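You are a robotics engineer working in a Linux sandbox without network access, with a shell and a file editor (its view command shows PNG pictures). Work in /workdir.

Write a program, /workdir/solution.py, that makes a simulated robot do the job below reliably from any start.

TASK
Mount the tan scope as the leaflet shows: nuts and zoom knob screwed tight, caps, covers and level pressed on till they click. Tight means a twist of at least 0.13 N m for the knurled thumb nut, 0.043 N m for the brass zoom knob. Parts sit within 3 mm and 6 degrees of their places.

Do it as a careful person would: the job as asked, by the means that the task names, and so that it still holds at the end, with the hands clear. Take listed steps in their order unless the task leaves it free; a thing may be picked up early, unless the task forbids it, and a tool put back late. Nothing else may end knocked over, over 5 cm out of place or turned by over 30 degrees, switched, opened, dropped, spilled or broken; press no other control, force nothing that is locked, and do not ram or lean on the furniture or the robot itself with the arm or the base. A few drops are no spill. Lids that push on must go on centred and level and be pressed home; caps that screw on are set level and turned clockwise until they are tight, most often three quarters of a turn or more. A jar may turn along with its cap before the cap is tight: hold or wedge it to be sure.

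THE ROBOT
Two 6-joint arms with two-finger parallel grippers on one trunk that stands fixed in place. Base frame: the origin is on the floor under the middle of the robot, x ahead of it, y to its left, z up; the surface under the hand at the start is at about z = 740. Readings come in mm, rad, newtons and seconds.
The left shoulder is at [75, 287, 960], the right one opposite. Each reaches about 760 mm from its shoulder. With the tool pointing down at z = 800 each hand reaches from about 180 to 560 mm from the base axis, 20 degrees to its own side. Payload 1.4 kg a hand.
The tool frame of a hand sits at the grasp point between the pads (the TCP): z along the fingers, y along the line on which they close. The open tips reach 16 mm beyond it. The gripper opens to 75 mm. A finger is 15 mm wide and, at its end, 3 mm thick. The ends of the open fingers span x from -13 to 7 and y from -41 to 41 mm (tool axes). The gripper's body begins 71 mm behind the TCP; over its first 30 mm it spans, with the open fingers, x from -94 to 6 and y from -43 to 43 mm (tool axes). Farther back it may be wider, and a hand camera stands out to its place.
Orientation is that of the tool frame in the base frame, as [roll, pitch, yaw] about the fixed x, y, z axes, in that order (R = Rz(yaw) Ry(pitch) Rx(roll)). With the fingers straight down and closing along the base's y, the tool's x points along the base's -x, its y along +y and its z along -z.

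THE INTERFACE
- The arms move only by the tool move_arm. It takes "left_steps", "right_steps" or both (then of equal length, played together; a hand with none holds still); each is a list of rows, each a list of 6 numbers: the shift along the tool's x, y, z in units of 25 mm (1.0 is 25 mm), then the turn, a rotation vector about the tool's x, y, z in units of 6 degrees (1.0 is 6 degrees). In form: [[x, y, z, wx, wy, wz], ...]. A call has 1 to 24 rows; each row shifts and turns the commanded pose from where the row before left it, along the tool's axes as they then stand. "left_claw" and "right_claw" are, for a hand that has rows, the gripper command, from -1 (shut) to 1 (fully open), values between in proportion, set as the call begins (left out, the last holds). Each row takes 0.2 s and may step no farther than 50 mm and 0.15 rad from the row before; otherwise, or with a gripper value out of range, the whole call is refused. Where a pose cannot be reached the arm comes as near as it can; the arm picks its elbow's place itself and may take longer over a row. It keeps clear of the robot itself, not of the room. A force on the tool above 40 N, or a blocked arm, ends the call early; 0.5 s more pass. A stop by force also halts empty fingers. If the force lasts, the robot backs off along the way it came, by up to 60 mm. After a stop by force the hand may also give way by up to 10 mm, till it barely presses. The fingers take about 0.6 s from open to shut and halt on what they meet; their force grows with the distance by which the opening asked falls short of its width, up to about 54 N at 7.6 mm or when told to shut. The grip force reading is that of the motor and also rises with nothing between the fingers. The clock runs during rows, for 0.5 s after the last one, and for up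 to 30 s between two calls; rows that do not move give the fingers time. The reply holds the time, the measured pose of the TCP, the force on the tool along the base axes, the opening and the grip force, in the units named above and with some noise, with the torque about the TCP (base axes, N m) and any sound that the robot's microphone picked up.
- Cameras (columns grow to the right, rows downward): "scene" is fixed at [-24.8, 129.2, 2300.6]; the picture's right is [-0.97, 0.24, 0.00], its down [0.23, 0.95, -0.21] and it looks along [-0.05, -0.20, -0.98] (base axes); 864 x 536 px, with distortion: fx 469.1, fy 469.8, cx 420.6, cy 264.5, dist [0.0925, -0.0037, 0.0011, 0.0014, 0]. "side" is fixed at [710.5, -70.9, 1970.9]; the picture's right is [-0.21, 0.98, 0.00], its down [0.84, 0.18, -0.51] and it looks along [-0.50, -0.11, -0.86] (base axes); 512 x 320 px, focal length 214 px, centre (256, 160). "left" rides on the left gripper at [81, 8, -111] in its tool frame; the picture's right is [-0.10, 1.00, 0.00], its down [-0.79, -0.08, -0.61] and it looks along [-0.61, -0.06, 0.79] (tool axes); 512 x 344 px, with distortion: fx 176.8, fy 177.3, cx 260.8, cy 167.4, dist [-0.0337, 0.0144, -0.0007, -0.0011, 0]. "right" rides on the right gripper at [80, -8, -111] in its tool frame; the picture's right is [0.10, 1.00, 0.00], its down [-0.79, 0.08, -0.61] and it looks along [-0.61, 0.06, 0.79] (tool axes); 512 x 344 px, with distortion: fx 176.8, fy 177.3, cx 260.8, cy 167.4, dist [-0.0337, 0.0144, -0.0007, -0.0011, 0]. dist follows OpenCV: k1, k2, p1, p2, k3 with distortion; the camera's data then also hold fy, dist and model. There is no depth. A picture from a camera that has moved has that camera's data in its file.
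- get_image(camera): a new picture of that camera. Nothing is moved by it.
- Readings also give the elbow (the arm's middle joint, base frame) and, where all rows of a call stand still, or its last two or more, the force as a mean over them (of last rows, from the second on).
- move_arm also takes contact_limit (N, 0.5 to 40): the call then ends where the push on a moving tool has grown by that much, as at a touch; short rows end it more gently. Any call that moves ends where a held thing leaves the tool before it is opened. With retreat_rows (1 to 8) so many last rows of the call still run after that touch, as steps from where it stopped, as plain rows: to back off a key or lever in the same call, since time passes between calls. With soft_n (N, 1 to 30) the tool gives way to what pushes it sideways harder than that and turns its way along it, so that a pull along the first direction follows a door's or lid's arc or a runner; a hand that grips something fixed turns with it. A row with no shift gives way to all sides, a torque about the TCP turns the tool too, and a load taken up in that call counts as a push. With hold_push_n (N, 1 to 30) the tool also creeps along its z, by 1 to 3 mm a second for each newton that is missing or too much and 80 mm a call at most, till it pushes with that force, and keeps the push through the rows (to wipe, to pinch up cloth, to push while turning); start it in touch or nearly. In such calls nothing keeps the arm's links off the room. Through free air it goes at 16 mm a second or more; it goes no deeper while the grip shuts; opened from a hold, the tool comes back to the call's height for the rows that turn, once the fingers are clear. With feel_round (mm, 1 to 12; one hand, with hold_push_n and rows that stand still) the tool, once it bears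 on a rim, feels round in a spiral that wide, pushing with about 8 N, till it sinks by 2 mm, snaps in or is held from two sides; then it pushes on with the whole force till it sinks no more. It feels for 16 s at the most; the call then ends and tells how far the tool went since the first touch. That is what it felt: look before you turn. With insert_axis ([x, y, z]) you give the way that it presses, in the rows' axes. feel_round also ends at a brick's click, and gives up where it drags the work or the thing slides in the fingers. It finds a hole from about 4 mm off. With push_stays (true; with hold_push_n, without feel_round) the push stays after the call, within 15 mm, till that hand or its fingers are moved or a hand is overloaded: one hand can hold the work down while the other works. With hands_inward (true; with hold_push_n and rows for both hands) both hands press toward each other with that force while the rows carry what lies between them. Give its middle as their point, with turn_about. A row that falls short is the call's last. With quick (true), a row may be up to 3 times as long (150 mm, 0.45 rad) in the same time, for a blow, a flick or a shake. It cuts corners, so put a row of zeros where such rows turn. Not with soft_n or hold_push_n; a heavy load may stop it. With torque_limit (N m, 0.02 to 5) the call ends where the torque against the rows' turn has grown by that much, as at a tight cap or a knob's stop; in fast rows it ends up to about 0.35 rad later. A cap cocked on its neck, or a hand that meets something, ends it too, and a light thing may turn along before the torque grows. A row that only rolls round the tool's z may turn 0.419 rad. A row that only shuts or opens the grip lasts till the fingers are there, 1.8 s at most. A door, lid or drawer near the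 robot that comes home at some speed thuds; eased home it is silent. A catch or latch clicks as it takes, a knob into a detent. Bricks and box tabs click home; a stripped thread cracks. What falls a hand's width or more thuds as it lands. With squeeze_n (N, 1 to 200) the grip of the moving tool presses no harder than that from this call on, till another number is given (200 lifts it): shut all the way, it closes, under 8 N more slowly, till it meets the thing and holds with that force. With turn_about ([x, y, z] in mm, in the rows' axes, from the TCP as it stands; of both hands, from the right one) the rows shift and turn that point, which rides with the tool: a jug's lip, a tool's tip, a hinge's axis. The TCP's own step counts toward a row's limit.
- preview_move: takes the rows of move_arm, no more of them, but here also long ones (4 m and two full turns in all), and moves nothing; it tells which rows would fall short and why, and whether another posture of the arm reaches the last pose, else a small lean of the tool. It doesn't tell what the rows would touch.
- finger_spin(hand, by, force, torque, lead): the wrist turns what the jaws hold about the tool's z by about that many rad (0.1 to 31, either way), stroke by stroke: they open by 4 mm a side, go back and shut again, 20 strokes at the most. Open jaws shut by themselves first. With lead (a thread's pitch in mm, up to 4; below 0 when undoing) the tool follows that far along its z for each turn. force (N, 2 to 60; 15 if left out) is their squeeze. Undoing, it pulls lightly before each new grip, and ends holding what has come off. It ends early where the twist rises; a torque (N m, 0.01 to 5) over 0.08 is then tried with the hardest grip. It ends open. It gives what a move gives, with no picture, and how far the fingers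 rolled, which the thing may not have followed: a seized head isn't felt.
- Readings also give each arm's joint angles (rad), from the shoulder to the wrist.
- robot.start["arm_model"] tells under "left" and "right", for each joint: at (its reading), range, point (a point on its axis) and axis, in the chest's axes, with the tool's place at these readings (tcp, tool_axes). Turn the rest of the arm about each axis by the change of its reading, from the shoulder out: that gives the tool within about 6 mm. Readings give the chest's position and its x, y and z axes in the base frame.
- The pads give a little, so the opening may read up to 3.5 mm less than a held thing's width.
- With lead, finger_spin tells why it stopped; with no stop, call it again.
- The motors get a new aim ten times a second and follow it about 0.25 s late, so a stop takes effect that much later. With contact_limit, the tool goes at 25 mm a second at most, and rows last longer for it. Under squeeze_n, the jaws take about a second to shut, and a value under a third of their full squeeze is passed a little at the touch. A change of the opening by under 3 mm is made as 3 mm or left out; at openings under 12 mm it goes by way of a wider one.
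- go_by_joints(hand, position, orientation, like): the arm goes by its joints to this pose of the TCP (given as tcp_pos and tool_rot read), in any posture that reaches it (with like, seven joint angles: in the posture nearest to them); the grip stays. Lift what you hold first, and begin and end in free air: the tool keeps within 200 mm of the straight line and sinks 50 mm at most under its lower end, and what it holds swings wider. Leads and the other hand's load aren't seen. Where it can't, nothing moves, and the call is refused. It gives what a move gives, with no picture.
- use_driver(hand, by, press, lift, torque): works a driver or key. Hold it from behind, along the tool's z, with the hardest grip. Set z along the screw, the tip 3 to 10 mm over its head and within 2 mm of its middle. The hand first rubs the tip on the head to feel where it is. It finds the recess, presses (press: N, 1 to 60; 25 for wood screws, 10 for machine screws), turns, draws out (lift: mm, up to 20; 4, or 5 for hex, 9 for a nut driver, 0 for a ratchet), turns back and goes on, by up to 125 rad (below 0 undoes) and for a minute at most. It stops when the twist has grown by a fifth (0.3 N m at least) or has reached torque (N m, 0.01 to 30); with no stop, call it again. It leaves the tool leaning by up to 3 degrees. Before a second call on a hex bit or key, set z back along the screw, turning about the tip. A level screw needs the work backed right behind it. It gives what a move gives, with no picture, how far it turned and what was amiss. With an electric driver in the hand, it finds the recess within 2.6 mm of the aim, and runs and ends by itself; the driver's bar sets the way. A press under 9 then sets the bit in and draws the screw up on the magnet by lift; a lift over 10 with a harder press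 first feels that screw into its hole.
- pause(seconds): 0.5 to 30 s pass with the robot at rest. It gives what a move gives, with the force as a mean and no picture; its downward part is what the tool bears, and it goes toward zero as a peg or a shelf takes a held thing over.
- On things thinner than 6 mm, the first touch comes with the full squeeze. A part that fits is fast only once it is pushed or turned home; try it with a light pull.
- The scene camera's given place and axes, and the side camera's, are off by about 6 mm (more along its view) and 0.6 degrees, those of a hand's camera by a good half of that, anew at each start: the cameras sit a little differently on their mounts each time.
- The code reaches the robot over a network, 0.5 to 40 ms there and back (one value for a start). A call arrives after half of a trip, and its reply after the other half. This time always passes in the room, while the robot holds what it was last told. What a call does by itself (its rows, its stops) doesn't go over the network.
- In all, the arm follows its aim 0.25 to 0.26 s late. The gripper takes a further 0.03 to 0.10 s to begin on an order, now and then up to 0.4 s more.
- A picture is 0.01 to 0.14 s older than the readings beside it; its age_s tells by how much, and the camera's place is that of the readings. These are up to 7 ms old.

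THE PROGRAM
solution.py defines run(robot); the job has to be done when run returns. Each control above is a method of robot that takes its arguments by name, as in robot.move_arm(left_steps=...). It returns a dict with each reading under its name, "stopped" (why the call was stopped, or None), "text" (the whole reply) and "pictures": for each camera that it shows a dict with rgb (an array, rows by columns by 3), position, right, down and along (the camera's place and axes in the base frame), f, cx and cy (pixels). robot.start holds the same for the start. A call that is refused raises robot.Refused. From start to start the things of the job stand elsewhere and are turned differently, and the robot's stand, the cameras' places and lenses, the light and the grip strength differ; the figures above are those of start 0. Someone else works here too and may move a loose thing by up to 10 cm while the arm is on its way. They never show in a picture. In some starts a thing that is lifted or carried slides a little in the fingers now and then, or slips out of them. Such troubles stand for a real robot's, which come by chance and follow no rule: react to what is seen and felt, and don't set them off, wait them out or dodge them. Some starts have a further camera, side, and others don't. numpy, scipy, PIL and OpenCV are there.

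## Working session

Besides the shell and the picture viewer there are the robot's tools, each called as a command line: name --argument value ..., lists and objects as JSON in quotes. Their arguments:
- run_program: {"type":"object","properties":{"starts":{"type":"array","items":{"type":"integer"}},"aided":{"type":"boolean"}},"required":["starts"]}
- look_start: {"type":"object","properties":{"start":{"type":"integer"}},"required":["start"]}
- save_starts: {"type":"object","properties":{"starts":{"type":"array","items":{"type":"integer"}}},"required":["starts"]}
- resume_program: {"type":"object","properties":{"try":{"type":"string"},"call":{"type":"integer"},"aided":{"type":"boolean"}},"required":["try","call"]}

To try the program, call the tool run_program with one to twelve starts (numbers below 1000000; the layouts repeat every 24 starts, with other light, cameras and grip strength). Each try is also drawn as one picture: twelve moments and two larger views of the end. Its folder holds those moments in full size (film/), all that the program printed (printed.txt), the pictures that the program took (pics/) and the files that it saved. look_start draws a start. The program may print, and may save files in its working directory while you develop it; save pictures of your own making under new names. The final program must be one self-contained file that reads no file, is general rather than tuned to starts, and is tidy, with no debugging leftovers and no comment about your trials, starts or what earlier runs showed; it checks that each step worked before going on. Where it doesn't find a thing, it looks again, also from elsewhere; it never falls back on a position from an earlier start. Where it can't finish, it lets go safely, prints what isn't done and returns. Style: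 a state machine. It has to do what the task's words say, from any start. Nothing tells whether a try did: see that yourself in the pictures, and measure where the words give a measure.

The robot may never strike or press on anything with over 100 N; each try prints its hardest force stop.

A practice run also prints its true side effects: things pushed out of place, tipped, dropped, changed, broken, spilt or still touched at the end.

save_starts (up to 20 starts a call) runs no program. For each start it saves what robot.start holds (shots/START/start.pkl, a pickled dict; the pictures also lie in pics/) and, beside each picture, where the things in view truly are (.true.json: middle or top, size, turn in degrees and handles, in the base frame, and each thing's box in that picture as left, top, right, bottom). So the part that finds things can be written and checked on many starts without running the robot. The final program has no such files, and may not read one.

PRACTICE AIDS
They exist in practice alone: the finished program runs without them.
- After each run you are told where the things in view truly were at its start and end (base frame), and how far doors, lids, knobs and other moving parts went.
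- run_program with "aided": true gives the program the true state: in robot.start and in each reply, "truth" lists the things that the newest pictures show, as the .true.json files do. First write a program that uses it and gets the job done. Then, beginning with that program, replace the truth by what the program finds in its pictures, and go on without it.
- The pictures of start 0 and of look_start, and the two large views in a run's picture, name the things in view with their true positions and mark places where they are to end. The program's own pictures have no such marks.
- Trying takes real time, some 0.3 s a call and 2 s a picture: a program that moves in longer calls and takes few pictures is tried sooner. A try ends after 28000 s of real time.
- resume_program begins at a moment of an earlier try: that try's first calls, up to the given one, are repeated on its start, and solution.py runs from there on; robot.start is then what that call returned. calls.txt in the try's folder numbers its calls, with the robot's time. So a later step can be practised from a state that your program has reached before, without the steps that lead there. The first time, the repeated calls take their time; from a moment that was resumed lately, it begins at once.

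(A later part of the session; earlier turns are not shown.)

```bash
cd /workdir; cat src/f_belief.py src/g_arm.py
```

```text
# ---------------------------------------------------------------------------
# What is known of the scene: a tree of frames with one Kalman filter over their errors
# ---------------------------------------------------------------------------

def carried_to(point):
    """Takes a twist about the base's origin to the same motion about the point."""
    matrix = np.eye(6)
    matrix[:3, 3:] = np.cross(np.eye(3), point).T
    return matrix


def both(rotation):
    return np.kron(np.eye(2), rotation[:3, :3])


class Belief:
    """The covariance of all frames' errors; corrections go straight into the frames."""

    def __init__(self):
        self.cover = np.zeros((0, 0))
        self.frames = []

    def enrol(self, frame, spread):
        slot = slice(len(self.cover), len(self.cover) + len(spread))
        self.cover = np.pad(self.cover, (0, len(spread)))
        self.cover[slot, slot] = np.diag(spread ** 2)
        self.frames.append(frame)
        return slot

    def rewrite(self, slot, rows):
        """The errors in the slot become these combinations of all present errors."""
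        self.cover[slot] = rows @ self.cover
        self.cover[:, slot] = self.cover @ rows.T

    def learn(self, rows, information, pull):
        """Takes in a measurement of 'rows' times the errors, given in information form."""
        cross = self.cover @ rows.T
        gain = cross @ np.linalg.inv(np.eye(len(rows)) + information @ rows @ cross)
        self.cover = self.cover - gain @ information @ cross.T
        self.cover = (self.cover + self.cover.T) / 2
        correction = gain @ pull
        for frame in self.frames:
            frame.correct(correction[frame.slot])


class Frame:
    """A pose in its parent's frame; its error is a twist along the parent's axes."""

    def __init__(self, belief, parent, local, spread):
        self.belief, self.parent, self.local = belief, parent, local
        self.slot = belief.enrol(self, spread)

    @property
    def pose(self):
        return self.parent.pose @ self.local if self.parent else self.local

    def correct(self, twist):
        self.local = nudged(self.local, twist)

    def own_motion(self):
        return carried_to(-self.pose[:3, 3]) @ both(self.parent.pose if self.parent else np.eye(4))

    def motion(self):
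        """This frame's twist about the base's origin for each error."""
        rows = self.parent.motion() if self.parent else np.zeros((6, len(self.belief.cover)))
        rows[:, self.slot] += self.own_motion()
        return rows

    def motion_against(self, other):
        """This frame's twist about its own origin, along the other's axes, for each error."""
        return both(other.pose).T @ carried_to(self.pose[:3, 3]) @ (self.motion() - other.motion())

    def doubt_against(self, other):
        rows = self.motion_against(other)
        return rows @ self.belief.cover @ rows.T

    def loosen(self, spread):
        self.belief.cover[self.slot, self.slot] += np.diag(spread ** 2)

    def forget(self, keep, spread):
        """Scales the error down, by one factor or one for each part, and adds fresh doubt."""
        rows = np.zeros((6, len(self.belief.cover)))
        rows[:, self.slot] = np.eye(6) * keep
        self.belief.rewrite(self.slot, rows)
        self.loosen(spread)

    def set(self, parent, local, spread):
        self.parent, self.local = parent, local
        self.forget(0.0, spread)

    def hand_to(self, parent):
        """From now on the frame moves with another parent."""
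        rows = self.motion_against(parent)
        self.local = inverse(parent.pose) @ self.pose
        self.parent = parent
        self.belief.rewrite(self.slot, rows)


class Body(Frame):
    """A frame with a shape. It takes part in the scene once it has been found."""

    def __init__(self, belief, kind, parent=None, spread=None):
        super().__init__(belief, parent, pose(), spreads(0, 0) if spread is None else spread)
        self.kind = kind
        self.found = spread is not None

    @property
    def mesh(self):
        return SHAPES[self.kind]


class Linkage:
    """Where an arm's links truly are: each joint has an offset, some backlash and some sag."""

    SPREAD = DEG * np.r_[[1.8] * 6, 0.12, 0, 0, 0, 0.1, 0.1, 0, 0.06, 0.08, 0.2, 0.2, 0]
    EXPECTED = DEG * np.r_[[0.0] * 6, 0.2, 0, 0, 0, 0.05, 0.05, 0, 0.08, 0.08, 0.1, 0.1, 0]

    def __init__(self, belief, side):
        self.belief, self.side = belief, side
        self.slot = belief.enrol(self, self.SPREAD)
        self.values = self.EXPECTED.copy()
        self.lag, self.load = np.zeros(6), 0.0
        self.joints = self.reading = self.pose = None

    def lag_at(self, joints):
        """On which side of its backlash each joint will be after a steady move to these angles."""
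        return np.clip(self.lag + (joints - self.joints) / np.maximum(self.values[6:12], 0.08 * DEG), -1, 1)

    def causes(self, joints, lag):
        torques = gravity_torques(*chain(self.side, joints), self.load)
        return np.c_[np.eye(6), -np.diag(lag), np.diag(torques)]

    def follow(self, joints, reading):
        if self.joints is not None:
            self.lag = self.lag_at(joints)
        self.joints, self.reading = joints, reading
        self.effects = self.causes(joints, self.lag)
        self.residue = inverse(forward(self.side, joints)) @ reading
        self.correct(0.0)

    def correct(self, change):
        self.values = self.values + change
        self.true_joints = self.joints + self.effects @ self.values
        tool, self.points, self.axes = chain(self.side, self.true_joints)
        self.pose = tool @ self.residue

    def motion(self):
        rows = np.zeros((6, len(self.belief.cover)))
        rows[:, self.slot] = np.r_[np.cross(self.points, self.axes).T, self.axes.T] @ self.effects
        return rows

    def joints_for(self, links):
        """The joint readings at which the last link truly has this pose; may be a stack."""
        true = solve(self.side, links @ inverse(self.residue))
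        if true.ndim > 1:
            return true - self.values[:6]
        lag = np.clip(self.lag + (true - self.true_joints) / (0.06 * DEG), -1, 1)
        return true - self.causes(true, lag) @ self.values


# ---------------------------------------------------------------------------
# One arm: its readings, its moves and its fingers
# ---------------------------------------------------------------------------

WIDEST = 75.0
SCOPE_WEIGHT = 0.55
PLAY = spreads(1.2, 0.25)
STILL = [0.0] * 6


class Trouble(Exception):
    """A step went wrong in a way that looking again may mend."""


def reading_of(reply, side):
    return pose(reply[side + "_tcp_pos"], Rotation.from_euler("xyz", reply[side + "_tool_rot"]).as_matrix())


class Hand(Frame):
    """The tool frame: the last link and a little play that changes as the arm moves."""

    kind, found, opening = "hand", True, WIDEST

    @property
    def mesh(self):
        return hand_shape(round(self.opening, 1))


class Arm:
    def __init__(self, robot, belief, side, heard):
        self.robot, self.side, self.heard = robot, side, heard
        self.sign = 1 if side == "left" else -1
        self.links = Linkage(belief, side)
        self.hand = Hand(belief, self.links, pose(), PLAY)
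        self.command = reading_of(robot.start, side)
        self.mount = inverse(self.command) @ Picture(robot.start["pictures"][side]).given
        self.camera = Frame(belief, self.hand, self.mount, spreads((3, 2.5, 4), 0.3))
        self.held = self.held_width = self.gain = None
        self.trim, self.mishaps = np.zeros(6), []
        self.links.follow(joints_from_reading(side, robot.start[side + "_joint angles"]), self.command)
        self.take(robot.start)

    @property
    def tool(self):
        return self.hand.pose

    def follow(self, joints, reading):
        keep = math.exp(-travel_between(self.links.reading, reading) / 300)
        lag = self.links.lag
        self.links.follow(joints, reading)
        self.hand.correct(-(1 - keep) * twist_between(pose(), self.hand.local))
        self.hand.forget(keep, PLAY * math.sqrt(1.005 - keep ** 2 + 0.02 * abs(lag - self.links.lag)[0]))

    def take(self, reply):
        """Takes in the readings after a call."""
        self.follow(joints_from_reading(self.side, reply[self.side + "_joint angles"]), reading_of(reply, self.side))
        self.hand.opening = reply[self.side + "_gripper_width"]
        text = reply.get("text", "")
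        self.stopped, self.fell_short = reply.get("stopped"), "short by" in text
        self.heard += [line for line in text.splitlines() if line.startswith("heard")]

    def picture(self):
        """A new picture. Its camera's place tells whether the arm has crept since the last readings."""
        picture = Picture(self.robot.get_image(camera=self.side)["pictures"][self.side])
        reading, links = picture.given @ inverse(self.mount), self.links
        if travel_between(links.reading, reading) > 0.6:
            self.follow(solve(self.side, reading @ inverse(links.residue)), reading)
        return picture

    def joints_for(self, tools):
        return self.links.joints_for(tools @ inverse(self.hand.local))

    def tool_at(self, joints):
        return self.reading_at(joints + self.links.effects @ self.links.values) @ self.hand.local

    def balls_at(self, tools, opening):
        return Balls(self.side, self.joints_for(tools), opening)

    def shyness(self, tools):
        """A cost for tool poses near those where something has just gone wrong."""
        return sum(5 * np.exp(-(travel_between(tools, mishap) / 60) ** 2) for mishap in self.mishaps)

    def reading_at(self, joints):
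        return forward(self.side, joints) @ self.links.residue

    def command_for(self, tool, force=(0, 0, 0)):
        """The command under which the soft joints hold the tool at a pose while it pushes with a force."""
        joints = self.joints_for(tool)
        _, points, axes = chain(self.side, joints)
        bend = np.cross(axes, tool[:3, 3] - points) @ force / STIFFNESS
        return nudged(self.reading_at(joints + bend), self.trim)

    def send(self, rows, opening=None, **options):
        options[self.side + "_steps"] = rows
        if opening is not None:
            options[self.side + "_claw"] = float(np.clip(2 * opening / WIDEST - 1, -1, 1))
        self.take(self.robot.move_arm(**options))

    def drive(self, commands, rest=0, step=45.0, **options):
        """Takes the commanded pose through these poses, a row or more each; False if the move was stopped."""
        rows = []
        for command in commands:
            start, twist = self.command, twist_between(self.command, command)
            count = math.ceil(max(norm(twist[:3]) / step, norm(twist[3:]) / (0.4 if "quick" in options else 0.14), 0.1))
            for share in np.arange(1, count + 1) / count:
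                move = inverse(self.command) @ nudged(start, share * twist)
                rows.append(np.r_[move[:3, 3] / 25, rotvec(move) / (6 * DEG)].tolist())
                self.command = nudged(start, share * twist)
        rows += [STILL] * rest
        for part in np.array_split(rows, math.ceil(len(rows) / 24)):
            self.send(part.tolist(), **options)
            if self.stopped or self.fell_short:
                self.command = self.links.reading
                return False
        return True

    def glide(self, tool, step=10.0, gain=1.0, **options):
        """Moves the tool straight to a pose, 'step' millimetres a row at most."""
        twist = gain * twist_between(self.links.reading, self.reading_at(self.joints_for(tool)))
        count = max(math.ceil(norm(twist[:3]) / step), math.ceil(norm(twist[3:]) / (step / 100)), 1)
        return self.drive([nudged(self.command, twist * k / count) for k in range(1, count + 1)], **options)

    def miss(self, tool):
        twist = twist_between(self.tool, tool)
        return math.hypot(norm(twist[:3]), 25 * norm(twist[3:]))

    def settle(self, tool, within=1.0, tries=4):
        """The joints stick and slip, so the last millimetre takes several cautious steps."""
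        for _ in range(tries):
            miss = self.miss(tool)
            if miss < within or norm(self.command[:3, 3] - self.links.reading[:3, 3]) > 14:
                break
            self.glide(tool, 6.0, max(0.55, 1 - 1 / miss))
        if self.miss(tool) < 4:
            self.trim = twist_between(self.links.reading, self.command)
        return self.miss(tool)

    def sweep(self, path, **options):
        """Follows a finely sampled joint path, easing in and out."""
        commands = [self.command] + [self.reading_at(joints) for joints in path[1:]]
        steps = [twist_between(a, b) for a, b in zip(commands, commands[1:])]
        length = np.r_[0, np.cumsum([max(norm(step[:3]) / 42, norm(step[3:]) / 0.13) for step in steps])]
        count = math.ceil(length[-1] + 2)
        speeds = np.minimum(np.minimum(np.arange(1, count + 1) / 2, np.arange(count, 0, -1) / 3), 1)
        rows = []
        for mark in np.cumsum(speeds) / speeds.sum() * length[-1]:
            k = min(np.searchsorted(length, mark), len(steps)) - 1
            rows.append(nudged(commands[k], steps[k] * (mark - length[k]) / max(length[k + 1] - length[k], 1e-9)))
        arrived = self.drive(rows, rest=1, **options)
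        # After a stop the command is known only roughly, and every rest in free air tells a little about it.
        self.command = nudged(self.command, 0.25 * twist_between(self.command, self.links.reading))
        return arrived

    def fingers(self, opening, **options):
        self.send([STILL], opening=opening, **options)
        return self.hand.opening

    def pick_up(self, part, grip):
        """The shut pads centre the part and square it, unless it was far askew;
        along them it stays where it was seen."""
        part.hand_to(self.hand)
        ideal = inverse(grip.local)
        seen, point = part.mesh.nearest_spin(part.local, ideal), apply(ideal, grip.point)
        slip, tilt = (apply(seen, grip.point) - point) * (1, 0, 1), twist_between(ideal, seen)[3:]
        askew = (tilt - np.clip(tilt, -5 * DEG, 5 * DEG)) * (0.7, 0, 0.7)
        part.local = pose(point + slip, turn(askew + Y * tilt)) @ pose(-point) @ ideal
        squareness = (0.4, 2, 0.4) if part.mesh.round else (1.2, 2, 1.2)
        part.forget(np.array([1, 0, 1, 0, 1, 0]), spreads((0.6, 0.2, 0.6), squareness + np.abs(askew) / DEG))
        self.held, self.held_width = part, self.hand.opening
        self.links.load = SCOPE_WEIGHT if part.kind == "scope" else 0.0

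    def part_with(self):
        self.held, self.links.load = None, 0.0

    def grips(self):
        return self.hand.opening > max(self.held_width - 6, 2)
```

```bash
cd /workdir; cat src/h_world.py src/i_search.py
```

```text
# ---------------------------------------------------------------------------
# The scene: looking at it and keeping clear of it
# ---------------------------------------------------------------------------

TABLE_TOP = 740.0
LYING = spreads((2, 2, 0.5), (0.6, 0.6, 8))
PROPPED = spreads((3, 3, 4), (10, 10, 8))
CREEP = spreads((0.2, 0.03, 0.2), (0.05, 0.4, 0.05))
PART_KINDS = ["scope", "red strap", "plain strap", "nut", "nut", "nut", "nut", "knob",
              "large cap", "small cap", "big cover", "small cover", "level"]


def fingertips_only(edges):
    return (edges.local[:, 2] > -38) & (edges.local[:, 0] > -30) & (edges.outward != 0)


class World:
    def __init__(self, robot):
        self.belief = belief = Belief()
        self.heard = []
        self.arms = [Arm(robot, belief, side, self.heard) for side in ("left", "right")]
        self.board = Body(belief, "board", spread=spreads(0, 0))
        self.table = Body(belief, "table", self.board, spreads(0, 0))
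        self.stands = Body(belief, "stands", self.board, spreads((0.5, 0.5, 0.2), 0.03))
        self.jig = Body(belief, "jig", self.board, spreads((1, 1, 0.2), (0.1, 0.1, 0.3)))
        self.fixtures = [self.board, self.table, self.stands, self.jig]
        self.parts = [Body(belief, kind) for kind in PART_KINDS]

    def part(self, kind):
        return next(part for part in self.parts if part.kind == kind)

    def other(self, arm):
        return self.arms[arm is self.arms[0]]

    def bodies(self):
        return [body for body in self.fixtures + self.parts + [arm.hand for arm in self.arms] if body.found]

    def missing(self):
        return [part for part in self.parts if not part.found]

    def resting(self):
        """The parts that have been found and aren't in a hand."""
        return [part for part in self.parts if part.found and not isinstance(part.parent, Hand)]

    def on_board(self, body):
        return inverse(self.board.pose) @ body.pose

    def scene(self, arm):
        """Each body's mesh and its pose before an arm's camera."""
        eye = inverse(arm.camera.pose)
        return [(body.mesh, eye @ body.pose) for body in self.bodies()]

    def locate_board(self, pictures):
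        """Lays one picture of each hand flat on the table and slides the board's outline over their green."""
        cell, top = 6.0, TABLE_TOP + BOARD_THICKNESS
        places = np.moveaxis(np.mgrid[40:820:cell, -800:800:cell, top:top + 1], 0, -1)[:, :, 0]
        green = np.zeros(places.shape[:2], np.float32)
        for arm, picture in zip(self.arms, pictures):
            flat = flatten(apply(inverse(arm.camera.pose), places))
            pixels = picture.pixels(flat)
            tones = tone(picture.sample(picture.opponent, pixels))
            seen = picture.inside(pixels) & (np.abs(flat) < 1.8).all(-1) & (tones[..., 0] > math.log(80))
            green += np.clip((0.04 - tones[..., 1]) / 0.06, -1, 1) * seen
        half = np.rint(BOARD_HALF / cell).astype(int) + 8
        offsets = np.moveaxis(np.mgrid[-half[0]:half[0] + 1, -half[1]:half[1] + 1], 0, -1) * cell
        best = 0.0
        for yaw in range(-9, 10, 3):
            beyond = (np.abs(offsets @ rot(Z, yaw)[:2, :2]) - BOARD_HALF).max(-1)
            scores = cv2.matchTemplate(green, np.float32((beyond < 0) - 0.7 * (np.abs(beyond - 20) < 20)), cv2.TM_CCORR)
            if scores.max() > best:
                best = scores.max()
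                middle = places[tuple(np.unravel_index(scores.argmax(), scores.shape) + half)]
                self.board.set(None, pose(middle, rot(Z, yaw)), spreads((22, 22, 2), (0.1, 0.1, 2.5)))
        return best * cell ** 2 > BOARD_HALF.prod()

    def picture(self, arm, picture):
        """A new picture with the colour cast taken out, by the board's green."""
        picture = picture or arm.picture()
        pixels = np.mgrid[4:picture.width:9, 4:picture.height:9].reshape(2, -1).T
        material = cast(self.scene(arm), picture.flat(pixels))[2]
        colours = picture.rgb[pixels[:, 1], pixels[:, 0]][material == MATERIAL["green"]]
        colours = colours[(colours[:, 1] > 0.97 * colours.max(1)) & (colours[:, 1] > 45)]
        if len(colours) > 60:
            arm.gain = np.array(LOOKS["green"][0]) / np.median(colours, 0)
        picture.balance(np.ones(3) if arm.gain is None else arm.gain)
        return picture

    def fit(self, arm, picture, group, jolt=None):
        """Fits bodies to a picture as one; a jolt is further doubt of the first, along its parent's axes."""
        bodies, body = self.bodies(), group[0]
        doubt = body.doubt_against(arm.camera) + fit_bias(body.mesh, inverse(arm.camera.pose) @ body.pose)
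        if jolt is not None:
            axes = both(arm.camera.pose).T @ both(body.parent.pose if body.parent else np.eye(4))
            doubt = doubt + axes @ np.diag(jolt ** 2) @ axes.T
        return Fit(picture, self.scene(arm), [bodies.index(member) for member in group], doubt,
                   fingertips_only if body.kind == "hand" else None)

    def learn(self, arm, body, fit, extra=np.zeros(6)):
        bias = fit_bias(body.mesh, inverse(arm.camera.pose) @ body.pose) + np.diag(extra ** 2)
        self.belief.learn(body.motion_against(arm.camera), *fit.softened(bias))

    def jolts_of(self, body):
        """How far a body may have been moved unnoticed: a little, or a good deal."""
        if body is self.board:
            return [spreads((4, 4, 0.1), (0.02, 0.02, 0.6))]
        if body is self.jig:
            return [spreads((4, 4, 0.1), (0.05, 0.05, 3)), spreads((16, 16, 0.1), (0.05, 0.05, 9))]
        if isinstance(body.parent, Hand):
            return [spreads((2.5, 0.4, 2.5), (2, 8, 2)), spreads((5, 0.5, 5), (4, 16, 4))]
        return [spreads((2.5, 2.5, 1.5), (3, 3, 5))]

    def refit(self, arm, picture, body, fit):
        """A poor fit gives way to a clearly better one farther off."""
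        for jolt, poor in zip(self.jolts_of(body), (0.62, 0.3)):
            if fit.share < poor and fit.amount > 15:
                wide = self.fit(arm, picture, [body], jolt)
                if wide.amount > 15 and wide.share > max(1.2 * fit.share + 0.05, 0.35):
                    body.loosen(jolt)
                    return wide
        return fit

    def look(self, arm, watch=(), picture=None):
        """Takes a picture and corrects the belief by it. Watched bodies may have been jolted."""
        picture = self.picture(arm, picture)
        if np.trace(self.board.doubt_against(arm.camera)[3:, 3:]) > (1.2 * DEG) ** 2:
            standing = [part for part in self.resting() if part.parent is self.board]
            fit = self.fit(arm, picture, [self.board, self.stands, self.jig] + standing)
            if fit.share > 0.2:
                self.learn(arm, self.board, fit, spreads(1.0, 0.3))
        held = [part for part in self.parts if isinstance(part.parent, Hand)]
        for part in held:
            part.loosen(CREEP)
        fits = {}
        for body in [self.jig, self.board, self.stands] + self.resting() + held + [arm.hand] * (not arm.held):
            fits[body] = self.fit(arm, picture, [body])
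            if body in (self.jig, self.board, *held, *watch):
                fits[body] = self.refit(arm, picture, body, fits[body])
            if fits[body].good:
                self.learn(arm, body, fits[body])
        return View(self, arm, picture, fits)

    def floors(self, points):
        """The height of what a thing would lie on, at points of the board's frame."""
        on_jig = (np.abs(apply(inverse(self.jig.local), points)[..., :2]) < PLATE_HALF).all(-1)
        on_board = (np.abs(points[..., :2]) < BOARD_HALF).all(-1)
        return np.where(on_jig, PLATE_TOP, np.where(on_board, 0.0, -BOARD_THICKNESS))

    def bears(self, mesh, local):
        """Whether a thing would lie on something here, and not in it."""
        points = apply(local, mesh.cloud)
        gaps = points[:, 2] - self.floors(points)
        return gaps.min() < 3 and (gaps < -2.5).mean() < 0.06


class View:
    """A picture with each body's fit, and the places that the board and the hands had before its camera."""

    def __init__(self, world, arm, picture, fits):
        self.picture, self.fits = picture, fits
        self.eye = inverse(arm.camera.pose) @ world.board.pose
        self.moving = [(body.mesh, inverse(arm.camera.pose) @ body.pose)
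                       for other in world.arms for body in (other.hand, other.held) if body]
        self.guesses = {}


class Clearance:
    """Measures how far the hand stays from what stands on the table now, and from some (mesh, pose) pairs."""

    def __init__(self, world, without=(), besides=()):
        things = [(body.mesh, body.pose) for body in [world.stands, world.jig] + world.parts
                  if body.found and body not in without]
        self.things = np.vstack([apply(frame, mesh.cloud) for mesh, frame in things + list(besides)])
        self.points = np.vstack([self.things, apply(world.board.pose, BOARD_RIM)]).T.copy()
        self.to_board = inverse(world.board.pose)

    def over_floor(self, corners, tools):
        """How far each corner is from the board and the table, at one tool pose or a stack of them."""
        frames = self.to_board @ tools
        x, y, z = np.moveaxis(frames[..., :3, :3] @ corners.T + frames[..., :3, 3:], -2, 0)
        beside = np.maximum(np.abs(x) - BOARD_HALF[0], np.abs(y) - BOARD_HALF[1])
        return np.minimum(z + BOARD_THICKNESS, np.maximum(z, beside))

    def gaps(self, hulls, tool, limits):
        """Each hull's distance from the table and the things on it, up to its limit."""
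        corners = [hull.corners for hull in hulls]
        every, starts = np.vstack(corners), np.cumsum([0] + [len(part) for part in corners[:-1]])
        floors = np.minimum.reduceat(self.over_floor(every, tool), starts)
        extent, undo = apply(tool, every), inverse(tool)
        near = undo[:3, :3] @ within(self.points, extent.min(0) - 25, extent.max(0) + 25) + undo[:3, 3:]
        return np.minimum(floors, [hull.distance(near, limit) for hull, limit in zip(hulls, limits)])

    def of(self, hulls, tool):
        return self.gaps(hulls, tool, [25.0] * len(hulls)).min()

    def of_hand(self, hulls, tool):
        """The fingertips' clearance; the rest of the hand needs more, so its clearance counts less."""
        return (self.gaps(hulls, tool, 8 * HULL_MARGINS) / HULL_MARGINS).min()

    def overhang(self, tool):
        """How far the hand reaches out over the board's far side and ends, where other things may stand."""
        corners = apply(self.to_board @ tool, np.vstack([hull.corners for hull in hand_hulls(40, 40)]))
        far = corners[:, 0] - 0.3 * corners[:, 2] - BOARD_HALF[0]
        ends = np.abs(corners[:, 1]) - 0.5 * corners[:, 2] - BOARD_HALF[1]
        return max(far.max(), ends.max(), 0.0)


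# ---------------------------------------------------------------------------
# Finding parts: whatever the known scene doesn't explain is matched against their shapes
# ---------------------------------------------------------------------------

# How the board's stands hold some of the parts. These are only the first guesses to be tested.
ON_STANDS = {
    "scope": pose((110, 215, 34.4)),
    "knob": pose((-20, -370, 24)),
    "small cap": pose((-70, 281, 14), rot(Y, -90)),
    "big cover": pose((-74, -164, 29), rot(X, 90)),
    "small cover": pose((-59, 364, 23.6), rot(X, -90)),
}
STANDING = spreads((2, 2, 0.5), (1, 1, 2))
VIEW_ERROR = np.diag(spreads(0.7, 0.7) ** 2)


def grown(mask, pixels):
    return cv2.dilate(np.uint8(mask), np.ones((2 * pixels + 1,) * 2)) > 0


def usualness(mesh, local):
    """Most parts stand upright and nuts lie flat; another attitude has to fit clearly better."""
    usual = 90 if mesh is SHAPES["nut"] else 0
    return 1.0 if abs(angle_between(local[:3, 2], Z) - usual) < 4 else 0.85


class Search:
    """One view, set against the scene without some of its parts."""

    def __init__(self, world, view, without=()):
        self.world, self.picture, self.eye = world, view.picture, view.eye
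        picture, self.camera = view.picture, inverse(view.eye)[:3, 3]
        self.tones = tone(picture.opponent)
        self.flat = np.float32(picture.flat(np.moveaxis(np.mgrid[:picture.height, :picture.width][::-1], 0, -1)))
        self.scene = [(body.mesh, self.eye @ world.on_board(body))
                      for body in world.fixtures + world.resting() if body not in without] + view.moving
        coarse = self.flat[::2, ::2]
        self.depth, owner, material = (
            np.kron(np.float32(value).reshape(coarse.shape[:2]), np.ones((2, 2), "f"))[:picture.height, :picture.width]
            for value in cast(self.scene, coarse.reshape(-1, 2))[:3])
        self.background = np.full(material.shape, -np.inf, "f")
        for index in np.unique(material).astype(int):
            near = grown(material == index, 2)
            self.background[near] = np.maximum(self.background[near], likelihood(self.tones[near], index))
        self.on_table = (owner >= 0) & (owner < len(world.fixtures))
        self.known_odds = {}

    def odds(self, material):
        """For each pixel, up to 1: whether it looks more like this material than like the scene.
        Steel may mirror the scene, so less speaks against it."""
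        if material not in self.known_odds:
            rival = np.maximum(self.background, likelihood(tone(PALETTE)[material], material) - 4.5)
            least = -0.55 if material == MATERIAL["steel"] else -1
            self.known_odds[material] = np.float32(np.clip((likelihood(self.tones, material) - rival) / 2.5, least, 1))
        return self.known_odds[material]

    def any_odds(self, mesh, window=...):
        return np.max([self.odds(material)[window] for material in mesh.colours], 0)

    def shows(self, mesh, local):
        middle = apply(self.eye @ local, mesh.centre)
        return middle[2] > 40 and np.abs(flatten(middle)).max() < 1.8 and self.picture.inside(
            self.picture.pixels(flatten(middle)))

    def window(self, mesh, local):
        """The rows and columns that the mesh covers, with a margin."""
        pixels = self.picture.pixels(flatten(apply(self.eye @ local, mesh.vertices)))
        low = np.clip(pixels.min(0) - 5, 0, 1e4).astype(int)
        high = np.clip(pixels.max(0) + 6, 0, 1e4).astype(int)
        stride = 1 + int(mesh.radius * self.picture.focal[0] / norm(apply(self.eye @ local, mesh.centre)) / 36)
        return slice(low[1], high[1], stride), slice(low[0], high[0], stride)

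    def stamp(self, mesh, local, window):
        """The mesh's depth and material at each pixel of a window."""
        flat = self.flat[window]
        depth, _, material, _ = cast([(mesh, self.eye @ local)], flat.reshape(-1, 2))
        return depth.reshape(flat.shape[:2]), material.reshape(flat.shape[:2])

    def refine(self, mesh, local, cover):
        """Fits the mesh's outline near a pose of some covariance. Gives the new pose and covariance, and the fit."""
        axes, frame = both(self.eye), self.eye @ local
        fit = Fit(self.picture, self.scene + [(mesh, frame)], [len(self.scene)], axes @ cover @ axes.T + VIEW_ERROR)
        if fit.good:
            information, pull = fit.softened(fit_bias(mesh, frame) + VIEW_ERROR)
            cover = cover @ np.linalg.inv(np.eye(6) + axes.T @ information @ axes @ cover)
            local = nudged(local, cover @ axes.T @ pull)
        return local, cover, fit

    def count(self, mesh, local):
        """The pixels that speak for the mesh at a pose less those against it, and how many it covers."""
        if not self.shows(mesh, local):
            return 0.0, 0.0
        window = self.window(mesh, local)
        depth, material = self.stamp(mesh, local, window)
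        seen = depth < self.depth[window] + 2
        score = sum(self.odds(index)[window][seen & (material == index)].sum() for index in np.unique(material))
        score -= 0.7 * np.maximum(self.any_odds(mesh, window)[grown(seen, 3) & ~grown(seen, 1)], 0).sum()
        return max(score, -0.3 * seen.sum()) * window[0].step ** 2, seen.sum() * window[0].step ** 2

    def place_of(self, blob):
        return apply(inverse(self.eye), np.median(rays_of(self.flat[blob]) * self.depth[blob][:, None], 0))

    def blobs(self, mesh, region):
        """Masks of unexplained patches that have the mesh's colours and about its size."""
        odd = (cv2.blur(self.any_odds(mesh), (3, 3)) > 0) & self.on_table
        count, labels = cv2.connectedComponents(cv2.morphologyEx(np.uint8(odd), cv2.MORPH_OPEN, np.ones((3, 3))))
        areas = np.bincount(labels[labels > 0], (self.depth[labels > 0] / self.picture.focal[0]) ** 2, count)
        sizes = np.sort(np.ptp(mesh.vertices, axis=0))
        fitting = (areas > 0.25 * sizes[0] * sizes[1]) & (areas < 6 * sizes[1] * sizes[2])
        masks = (labels == label for label in np.flatnonzero(fitting))
        return [mask for mask in masks if region(self.place_of(mask))]

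    def point_at(self, pixel, height):
        """Where a pixel's ray passes a height above the board."""
        ray = rays_of(self.picture.flat(pixel)) @ self.eye[:3, :3]
        return self.camera + ray * (height - self.camera[2]) / ray[2]

    def slide(self, mesh, local, reach):
        """Slides the mesh's image about by some pixels. Gives the best score, its shift and the image's area."""
        window = self.window(mesh, local)
        material, stride = self.stamp(mesh, local, window)[1], window[0].step
        if not material.any():
            return 0, np.zeros(2), 1
        slack = stride * math.ceil(reach / stride)
        rows, columns = (np.clip(part.start - slack + stride * np.arange(size + 2 * slack // stride), 0, limit - 1)
                         for part, size, limit in zip(window, material.shape, self.depth.shape))
        scores = sum(cv2.matchTemplate(self.odds(index)[np.ix_(rows, columns)], np.float32(material == index), cv2.TM_CCORR)
                     for index in np.unique(material[material > 0]))
        shift = np.array(np.unravel_index(scores.argmax(), scores.shape)[::-1]) * stride - slack
        return scores.max() * stride ** 2, shift, np.count_nonzero(material) * stride ** 2

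    def layings(self, mesh, blob):
        """The best few ways to lay the mesh over a blob, at the height of the board."""
        pixels = np.argwhere(blob)[:, ::-1]
        results = []
        for rest in mesh.rests:
            middle = apply(rest, mesh.centre)
            place = self.point_at(pixels.mean(0), middle[2])
            step = 360 / np.clip(round(mesh.radius), 16, 72)
            for yaw in np.arange(0, 360 / len(mesh.spins) if abs(rest[2, 2]) > 0.99 else 360, step):
                local = pose(place, rot(Z, yaw)) @ pose(-middle) @ rest
                score, shift, area = self.slide(mesh, local, 2 + np.ptp(pixels, axis=0).max() / 3)
                if score > 0.15 * area:
                    results.append((score * usualness(mesh, local), local, place, shift))
        best = []
        results.sort(key=lambda result: -result[0])
        for score, local, place, shift in results:
            if score > 0.75 * results[0][0] and all(mesh.turn_between(local, other) > 40 for other in best):
                best.append(shifted(local, self.point_at(pixels.mean(0) + shift, place[2]) - place))
        return best[:3]

    def guesses(self, mesh, region):
        """Poses in which the mesh might lie in a region of the board's frame, each with its spread.
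        Near an edge it may lie on either level, or be propped up between them."""
        found = []
        for local in (local for blob in self.blobs(mesh, region) for local in self.layings(mesh, blob)):
            ray = apply(local, mesh.centre) - self.camera
            for floor in (-BOARD_THICKNESS, 0, PLATE_TOP):
                moved = shifted(local, ray * floor / ray[2])
                floors = self.world.floors(apply(moved, mesh.hull.corners))
                if floor in floors:
                    found += [(moved, LYING), (moved, PROPPED)]
        return found


class Sighting:
    """A part of some kind fitted near a pose to several views, and how well it explains them."""

    def __init__(self, searches, kind, local, spread):
        mesh, cover, fits = SHAPES[kind], np.diag(spread ** 2), []
        searches = sorted((search for search in searches if search.shows(mesh, local)),
                          key=lambda search: norm(search.camera - local[:3, 3]))[:3]
        for search in searches:
            local, cover, fit = search.refine(mesh, local, cover)
            fits.append(fit)
        self.kind, self.local, self.spread = kind, local, np.sqrt(np.diag(cover)) + spreads((0.7, 0.7, 0), (0, 0, 1))
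        score, area = np.sum([(0, 0)] + [search.count(mesh, local) for search in searches], 0)
        self.share = sum(fit.share * fit.amount for fit in fits) / max(sum(fit.amount for fit in fits), 1)
        self.quality = score / max(area, 1)
        self.merit = score * (0.5 + self.share) * usualness(mesh, local) * (0.92 if spread is PROPPED else 1)
        self.convincing = self.merit > 70 and self.quality + self.share > 0.72 and self.quality > 0.15 and self.share > 0.25


def work_area(place):
    return (np.abs(place[:2] - (20, 0)) < BOARD_HALF + (68, 50)).all()


def overlap(mesh, frame, other, other_frame):
    """Whether two shapes would take up much the same room."""
    if norm(apply(frame, mesh.centre) - apply(other_frame, other.centre)) > mesh.radius + other.radius:
        return False
    if mesh.radius > other.radius:
        return overlap(other, other_frame, mesh, frame)
    points = apply(inverse(other_frame) @ frame, mesh.cloud)
    if other is SHAPES["scope"]:
        return (np.hypot(points[:, 0], points[:, 2]) < 14).mean() > 0.2
    return (other.hull.gaps(points.T) < 1).mean() > 0.2


def adopt(world, sightings):
    """Gives missing parts the places of the best convincing sightings, as far as those are free."""
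    for sighting in sorted(sightings, key=lambda sighting: -sighting.merit):
        part = next((part for part in world.missing() if part.kind == sighting.kind), None)
        if part and sighting.convincing and not any(
                overlap(part.mesh, sighting.local, other.mesh, world.on_board(other)) for other in world.resting()):
            part.set(world.board, sighting.local, sighting.spread)
            part.found = True


def distinct(mesh, guesses):
    """The guesses, less those that repeat an earlier one."""
    kept = []
    for local, spread in guesses:
        if not any(spread is own and norm(local[:3, 3] - other[:3, 3]) < 3 and mesh.turn_between(local, other) < 14
                   for other, own in kept):
            kept.append((local, spread))
    return kept


def discover(world, views):
    """Looks for the missing parts in some views: on their stands, where they last were, and all over the work area."""
    def kinds():
        return sorted({part.kind for part in world.missing()})

    searches = [Search(world, view) for view in views]
    standing = [Sighting(searches, kind, ON_STANDS[kind], STANDING) for kind in kinds() if kind in ON_STANDS]
    adopt(world, [sighting for sighting in standing if sighting.quality + sighting.share > 0.9])
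    if any(sighting.kind not in kinds() for sighting in standing):
        searches.clear()
        searches += [Search(world, view) for view in views if kinds()]
    sightings = standing + [Sighting(searches, part.kind, world.on_board(part), spread)
                            for part in world.missing() if part.parent for spread in (LYING, PROPPED)]
    for kind in kinds():
        for view, search in zip(views, searches):
            if kind not in view.guesses:
                view.guesses[kind] = search.guesses(SHAPES[kind], work_area)
        guesses = distinct(SHAPES[kind], [guess for view in views for guess in view.guesses[kind]])
        fitted = [Sighting(searches, kind, *guess) for guess in guesses]
        sightings += [sighting for sighting in fitted if world.bears(SHAPES[kind], sighting.local)]
    adopt(world, sightings)
    return not kinds()


def confirm(world, view, part):
    """Whether a close view shows the part as it is believed to lie, and no other attitude fits better."""
    search, mesh, local = Search(world, view, [part]), part.mesh, world.on_board(part)
    here = Sighting([search], part.kind, local, spreads(0.7, 1.5))
    if not here.convincing or part.kind == "scope":
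        return here.convincing
    rivals = [Sighting([search], part.kind, *guess)
              for guess in search.guesses(mesh, lambda place: norm((place - local[:3, 3])[:2]) < mesh.radius + 25)]
    return not any(rival.merit > 1.12 * here.merit and mesh.turn_between(rival.local, local) > 35
                   and overlap(mesh, rival.local, mesh, local) for rival in rivals)
```

```bash
cd /workdir; cat src/j_plan.py
```

```text
# ---------------------------------------------------------------------------
# Planning: routes through free air, and grips that suit both ends of a move
# ---------------------------------------------------------------------------

BACK_OFF = 30.0
# The hand camera's line of sight to what the fingers hold.
SIGHT = Hull(np.vstack([box_corners(span(x, 3), span(0, 5), span(z, 3)) for x, z in ((80, -111), (12, -8))]))


def joint_path(corners):
    """A finely sampled path along joint-space corners, with the corners rounded."""
    path = [corners[0]]
    for start, end in zip(corners, corners[1:]):
        count = math.ceil(np.abs(end - start) @ (500, 450, 350, 250, 150, 100) / 25)
        path += [start + (end - start) * k / count for k in range(1, count + 1)]
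    path = np.array(path)
    for _ in range(3):
        path[1:-1] = (path[:-2] + 2 * path[1:-1] + path[2:]) / 4
    return path


def route(world, arm, goal, opening):
    """The lowest joint path to a tool pose that keeps the hand and its load clear."""
    openings = sorted((round(opening), round(arm.hand.opening)))
    hulls = list(hand_hulls(*openings))
    if arm.held:
        hulls.append(Hull(apply(arm.held.local, arm.held.mesh.vertices)))
    corners = np.vstack([hull.corners for hull in hulls])
    clearance, other = Clearance(world, [arm.held]), world.other(arm)
    beside = other.balls_at(other.tool, other.hand.opening)
    ends = [(arm.links.joints, arm.tool), (arm.joints_for(goal), goal)]

    def rise(joints, tool, height, way):
        lift = height - apply(clearance.to_board @ tool, corners)[:, 2].min()
        lifts = np.linspace(0, max(lift, 0), math.ceil(max(lift, 0) / 20) + 1)[1:]
        tools = [shifted(tool, Z * step + way * min(step / 60, 1)) for step in lifts]
        return [joints] + [np.clip(arm.joints_for(above), LOWEST + 0.04, HIGHEST - 0.04) for above in tools]

    def lack(path):
        """By how much a path comes too close to the things, the trunk or the other arm."""
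        tools = arm.tool_at(path)
        balls = Balls(arm.side, path, openings[1])
        rooms = np.array([[clearance.of(hulls, tool) for tool in tools], balls.room_at_trunk(), balls.room_beside(beside)])
        needs = np.array([[22], [12 + 2 * arm.shyness(goal)], [50]])
        for end in (0, -1):
            needs = np.minimum(needs, rooms[:, [end]] - 3 + 0.1 * np.linalg.norm(tools[:, :3, 3] - tools[end, :3, 3], axis=1))
        return ((needs - rooms) * [[1], [0.7], [0.2]]).max()

    options = []
    for way, height in itertools.product((0 * X, 50 * X, 80 * arm.sign * Y), (-50, 60, 100, 130, 160, 200, 250)):
        path = joint_path(rise(*ends[0], height, way) + rise(*ends[1], height, way)[::-1])
        options.append((lack(path), path))
        if options[-1][0] <= 0:
            break
    worst, path = min(options, key=lambda option: round(option[0]))
    if worst > 6:
        raise Trouble("no free way for the %s hand" % arm.side)
    return path


def reach_cost(arm, tools):
    """Grows towards the joints' limits; infinite out of reach and on the other arm's side."""
    room = room_in_joints(arm.joints_for(tools))
    wrists = tools[:, :3, 3] - tools[:, :3, :3] @ WRIST_TO_TCP
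    own_side = np.minimum(tools[:, 1, 3] * arm.sign, wrists[:, 1] * arm.sign) > -230
    return np.where((room > 0.03) & own_side, 0.12 / np.maximum(room, 0.03), np.inf)


def crowding(arm, tools, opening, others=()):
    """A cost for coming near the trunk, or near the other arm in any of some postures."""
    balls = arm.balls_at(tools, opening)
    room = balls.room_at_trunk()
    costs = np.where(room > 8, np.maximum(25 - room, 0) / 8, np.inf) + arm.shyness(tools)
    if others:
        room = np.min([balls.room_beside(other) for other in others], 0)
        costs = costs + np.where(room > 10, np.maximum(55 - room, 0) / 10, np.inf)
    return costs


def cheapest(clearance, hulls, tools, costs, gap):
    """The index of the cheapest tool pose that keeps a gap from the things, or None."""
    for index in np.argsort(costs)[:300]:
        if costs[index] < 20 and clearance.of_hand(hulls, tools[index]) > gap and clearance.overhang(tools[index]) < 40:
            return index
    return None


VIEW_ANGLES = np.mgrid[-90:91:15, -20:61:10, -30:31:30].reshape(3, -1).T
VIEW_AXES = np.array([hand_axes(*angles) for angles in VIEW_ANGLES])


def vantage(world, arms, points, distance, without=(), across=None, others=()):
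    """An arm and a tool pose from which its camera sees some points, past the fingers and past the
    things: from above, or else across a line of sight. Gives None where there is no such pose."""
    bodies = [body for body in world.bodies() if body not in without and body not in [arm.hand for arm in arms]]
    clearance, target, options = Clearance(world), points.mean(0), []
    for arm in arms:
        tools, costs = [], []
        for aside, farther in itertools.product((0, -25, 25), (1, 1.3)):
            ray = rot(Y, -17) @ rot(X, aside) @ Z
            sights = VIEW_AXES @ ray
            tools.append(pose(target - VIEW_AXES @ (arm.mount[:3, 3] + distance * farther * ray), VIEW_AXES))
            slant = np.arccos(-sights[:, 2]) / DEG
            costs.append(np.abs(VIEW_ANGLES) @ (1 / 60, 0, 1 / 60) + abs(aside) / 25 + 5 * (farther - 1)
                         + (np.abs(slant - 10) / 15 if across is None else slant / 40 + 5 * (sights @ across) ** 2))
        tools = np.concatenate(tools)
        costs = np.concatenate(costs) + reach_cost(arm, tools) - arm.sign * target[1] / 200
        tools, costs = tools[costs < 12], costs[costs < 12]
        if len(tools):
            costs += crowding(arm, tools, WIDEST, others)
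            for point in points:
                rays = (tools @ arm.mount)[:, :3, 3] - point
                depths = cast([(body.mesh, shifted(body.pose, -point)) for body in bodies], flatten(rays))[0]
                costs += 8 * (depths < rays[:, 2]) / len(points)
            index = cheapest(clearance, hand_hulls(WIDEST, WIDEST), tools, costs, 7.9)
            options += [] if index is None else [(costs[index], arm, tools[index])]
    return min(options, key=lambda option: option[0])[1:] if options else None


def marks_of(mesh, frame):
    """A few points spread over a shape."""
    return apply(frame, mesh.cloud[np.linspace(0, len(mesh.cloud) - 1, 8).astype(int)])


BRACE_AXES = np.array([hand_axes(*angles) for angles in np.mgrid[-120:121:20, -45:46:15, -45:46:15].reshape(3, -1).T])


def brace_pose(world, arm, points, others):
    """A tool pose in which the shut fingertips stand on one of some points, the first if they can; or None."""
    tips = box_corners(FINGER[-1][1:3], (-FINGER[-1][4], FINGER[-1][4]), FINGER[-1][:1])
    reach = BRACE_AXES @ tips.mean(0)
    reach[:, 2] = (BRACE_AXES @ tips.T)[:, 2].min(1)
    tools = np.concatenate([pose(point - reach, BRACE_AXES) for point in points])
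    above = tools + pose(BACK_OFF * Z) - pose()
    levers = np.linalg.norm((tools[:, :3, :3] @ (WRIST_TO_TCP + tips.mean(0)))[:, :2], axis=1)
    costs = np.maximum(reach_cost(arm, tools), reach_cost(arm, above)) + levers / 50
    costs[len(BRACE_AXES):] += 1
    tools, above, costs = (value[costs < 15] for value in (tools, above, costs))
    costs += np.maximum(crowding(arm, tools, 0, others), crowding(arm, above, 0, others))
    index = cheapest(Clearance(world), hand_hulls(0, 0), tools + pose(6 * Z) - pose(), costs, 3)
    return None if index is None else tools[index]


class Grip:
    """A tool pose in a part's frame, with the part's width between the pads about a point of it."""

    def __init__(self, local, point, width, cost=0.0, play=13.0):
        self.local, self.point, self.width, self.cost = local, np.array(point, float), width, cost
        self.opening = min(width + play, WIDEST)
        self.hulls = hand_hulls(width, self.opening)
        self.corners = np.vstack([hull.corners for hull in self.hulls])

    def fits(self, mesh):
        """Whether only the pads touch the part."""
        points = apply(inverse(self.local), mesh.cloud).T
        return all(hull.distance(points, 8) > margin ** 2 - 1.9 for hull, margin in zip(self.hulls, HULL_MARGINS))


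def grip_at(point, closing, approach, width, depth, **details):
    """The point lies between the pads, 'depth' beyond the TCP."""
    axes = np.array([np.cross(closing, approach), closing, approach]).T
    return Grip(pose(np.asarray(point) - axes @ (-1, 0, depth), axes), point, width, **details)


class Stance:
    """One way for a hand to be at a part: the part's frame, the tool's pose, and what it costs."""

    def __init__(self, frame, tool, cost):
        self.frame, self.tool, self.cost = frame, tool, cost


class Site:
    """A place where a part is taken or left: its equally good frames there, and the way up from them."""

    def __init__(self, clearance, frames, way_up=BACK_OFF * Z):
        self.clearance, self.frames, self.way_up = clearance, frames, way_up
        self.leasts, self.stances = {}, {}

    def tools(self, grip):
        """The part's frames, the tool's poses and their costs. The fingers should close level."""
        tools = self.frames @ grip.local
        return self.frames, tools, 8 * np.abs(tools[:, 2, 1])

    def passages(self, tools):
        """The other poses that the tool has to take here."""
        raised = tools.copy()
        raised[..., :3, 3] += self.way_up
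        return [tools @ pose((0, 0, -BACK_OFF)), raised]

    def options(self, arm, grip):
        """As 'tools', with the cost of reaching them added."""
        frames, tools, costs = self.tools(grip)
        reach = reach_cost(arm, np.concatenate([tools] + self.passages(tools)))
        above = self.clearance.over_floor(grip.corners, tools).min(1) > 1
        return frames, tools, np.where(above, costs + reach.reshape(-1, len(tools)).max(0), np.inf)

    def least(self, arm, grip):
        """A lower bound of the stance's cost."""
        if (arm, grip) not in self.leasts:
            self.leasts[arm, grip] = self.options(arm, grip)[2].min()
        return self.leasts[arm, grip]

    def stance(self, arm, grip):
        """The cheapest stance that is clear of everything, or None."""
        if (arm, grip) not in self.stances:
            self.stances[arm, grip] = self.best_stance(arm, grip)
        return self.stances[arm, grip]

    def best_stance(self, arm, grip):
        frames, tools, costs = self.options(arm, grip)
        best, bound = None, 20.0
        for index in np.argsort(costs):
            if costs[index] >= bound - 0.2:
                break
            gap, poses = math.inf, [tools[index]] + self.passages(tools[index])
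            for tool in poses:
                gap = min(gap, self.clearance.of_hand(grip.hulls, tool)) if gap > 1 else gap
            if gap > 1 and costs[index] + 10 / gap - 1.5 < bound:
                cost = (costs[index] + max(10 / gap - 1.5, 0) + self.clearance.overhang(poses[0]) / 25
                        + crowding(arm, np.array(poses), grip.opening).max()
                        + 2 * (self.clearance.of([SIGHT], poses[0]) < 0))
                if cost < bound:
                    best, bound = Stance(frames[index], poses[0], cost), cost
        return best


class Source(Site):
    """Where a part lies. A light one that is only to be laid down again may be taken askew."""

    def __init__(self, clearance, part, askew=False):
        super().__init__(clearance, part.pose @ part.mesh.spins)
        light = not part.mesh.round and part.kind != "scope"
        self.slants = [0, 7, -7, 14, -14, 21, -21, 28, -28] if askew and light else [0]

    def tools(self, grip):
        frames, tools, costs = super().tools(grip)
        if len(self.slants) == 1:
            return frames, tools, costs
        slanted = []
        for slant, (frame, tool) in itertools.product(self.slants, zip(frames, tools)):
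            point = apply(frame, grip.point)
            slanted.append(pose(point, rot(unit(np.cross(tool[:3, 1], Z)), slant)) @ pose(-point) @ tool)
        count = len(self.slants)
        return (np.tile(frames, (count, 1, 1)), np.array(slanted),
                np.tile(costs, count) + np.repeat(np.abs(self.slants) / 6, len(frames)))


class Seat(Site):
    """Where a step's part is to go."""

    def __init__(self, clearance, step, seat):
        super().__init__(clearance, seat @ SHAPES[step.kind].spins, (step.entry + 15) * seat[:3, 2])
        self.step, self.seat = step, seat

    def tools(self, grip):
        drops = np.repeat(self.step.drops, len(self.frames))
        frames = np.tile(self.frames, (len(self.step.drops), 1, 1))
        frames[:, :3, 3] += np.outer(drops, self.seat[:3, 2])
        lever = math.hypot(*grip.local[:2, 2]) if self.step.snaps else 0
        return frames, frames @ grip.local, (drops - drops[0]) / 5 + lever

    def passages(self, tools):
        twist = self.seat @ pose(rotation=rot(Z, -self.step.twist)) @ inverse(self.seat)
        return super().passages(tools) + ([twist @ tools] if self.step.twist else [])

    def drop_of(self, stance):
        return apply(inverse(self.seat), stance.frame[:3, 3])[2]


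def steady_rests(part):
    """The attitudes in which a part is laid down: upright, or on its side."""
    rests = part.mesh.rests
    if part.kind == "scope":
        return [rest for rest in rests if 0.75 < rest[2, 2] < 0.95]
    upright = [rest for rest in rests if rest[2, 2] > 0.999 and part.kind not in ("nut", "knob")]
    return upright + [rest for rest in rests if abs(rest[2, 2]) < 0.04 and (part.mesh.round or abs(rest[2, 1]) > 0.999)]


def free_sites(world, part, clearance):
    """Ways to lay a part down again on some roomy spots of the board; the scope also has its cradle."""
    cell, corner = 5.0, -BOARD_HALF - 200
    free = np.zeros(np.int32(-2 * corner / cell), np.uint8)
    free[40:-40, 40:-40] = 1
    taken = np.clip((apply(clearance.to_board, clearance.things)[:, :2] - corner) / cell, 0, np.array(free.shape) - 1)
    free[tuple(taken.astype(int).T)] = 0
    rooms = cell * cv2.distanceTransform(free, cv2.DIST_L2, 3)
    spots = np.mgrid[-120:121:15, -330:331:15, 0:1].reshape(3, -1).T
    places = apply(world.board.pose, spots)
    remoteness = np.abs(places[:, 0] - 360) / 12 + np.abs(np.abs(places[:, 1]) - 170) / 15
    frames = [ON_STANDS["scope"] @ pose(rotation=rot(Z, yaw)) for yaw in (0, 180) if part.kind == "scope"]
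    for rest in steady_rests(part):
        for yaw in range(0, 360 // len(part.mesh.spins) if rest[2, 2] > 0.999 else 360, 30):
            laid = pose(rotation=rot(Z, yaw)) @ pose(-apply(rest, part.mesh.centre) * (1, 1, 0)) @ rest
            foot = np.unique(np.rint(apply(laid, part.mesh.cloud)[:, :2] / 10) * 10, axis=0)
            room = rooms[tuple(np.moveaxis((spots[:, None, :2] + foot - corner) / cell, -1, 0).astype(int))].min(1)
            chosen = []
            for index in np.argsort(remoteness - np.minimum(room, 50)):
                if len(chosen) < 3 and room[index] > 16 and all(norm(spots[index] - spot) > 130 for spot in chosen):
                    chosen.append(spots[index])
            frames += [shifted(laid, spot) for spot in chosen]
    return [Site(clearance, world.board.pose @ frame @ part.mesh.spins) for frame in frames]


class Move:
    """An arm takes a part with one grip at one site and leaves it at another."""

    def __init__(self, arm, grip, start, end):
        self.arm, self.grip, self.site = arm, grip, end
        self.take, self.leave = start.stance(arm, grip), start.stance(arm, grip) and end.stance(arm, grip)
        self.cost = grip.cost + self.take.cost + self.leave.cost if self.leave else math.inf


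def plan_move(ways, start, end, bound=30.0):
    """The cheapest move by any of these (arm, grip) pairs, or None."""
    best = None
    leasts = [grip.cost + start.least(arm, grip) + end.least(arm, grip) for arm, grip in ways]
    for index in np.argsort(leasts):
        if leasts[index] >= bound - 0.2:
            break
        move = Move(*ways[index], start, end)
        if move.cost < bound:
            best, bound = move, move.cost
    return best


def least_cost(ways, site, bound):
    """What the cheapest stance at a site costs, up to the bound."""
    for arm, grip in sorted(ways, key=lambda way: way[1].cost + site.least(*way)):
        if grip.cost + site.least(arm, grip) < bound and site.stance(arm, grip):
            bound = min(bound, grip.cost + site.stance(arm, grip).cost)
    return bound


def plan_detour(ways, start, stops, end, bound):
    """The first of the two moves by way of the best of the stops, at the cost of both, or None."""
    def handy(site):
        usable = [way for way in ways if site.least(*way) < bound and site.stance(*way)]
        return sorted(usable, key=lambda way: way[1].cost + site.stance(*way).cost)[:60]

    def least(usable, site, stop):
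        return min([math.inf] + [grip.cost + site.stance(arm, grip).cost + stop.least(arm, grip) for arm, grip in usable])

    takes, gives, best = handy(start), handy(end), None
    leasts = [least(takes, start, stop) + least(gives, end, stop) for stop in stops]
    for index in np.argsort(leasts)[:20]:
        first = leasts[index] < bound - 0.5 and plan_move(takes, start, stops[index], bound)
        second = first and plan_move(gives, stops[index], end, bound - first.cost)
        if second:
            first.cost += second.cost
            best, bound = first, first.cost
    return best


def plan_nearer(ways, start, stops, mesh, seat):
    """The best move to any of the stops, with a liking for those turned most like the seat; or None."""
    best, bound = None, 40.0
    for stop in sorted(stops, key=lambda stop: mesh.turn_between(stop.frames[0], seat)):
        turned = mesh.turn_between(stop.frames[0], seat) / 15
        move = turned < bound - 1 and plan_move(ways, start, stop, bound - turned)
        if move:
            best, bound = move, move.cost + turned
    return best
```

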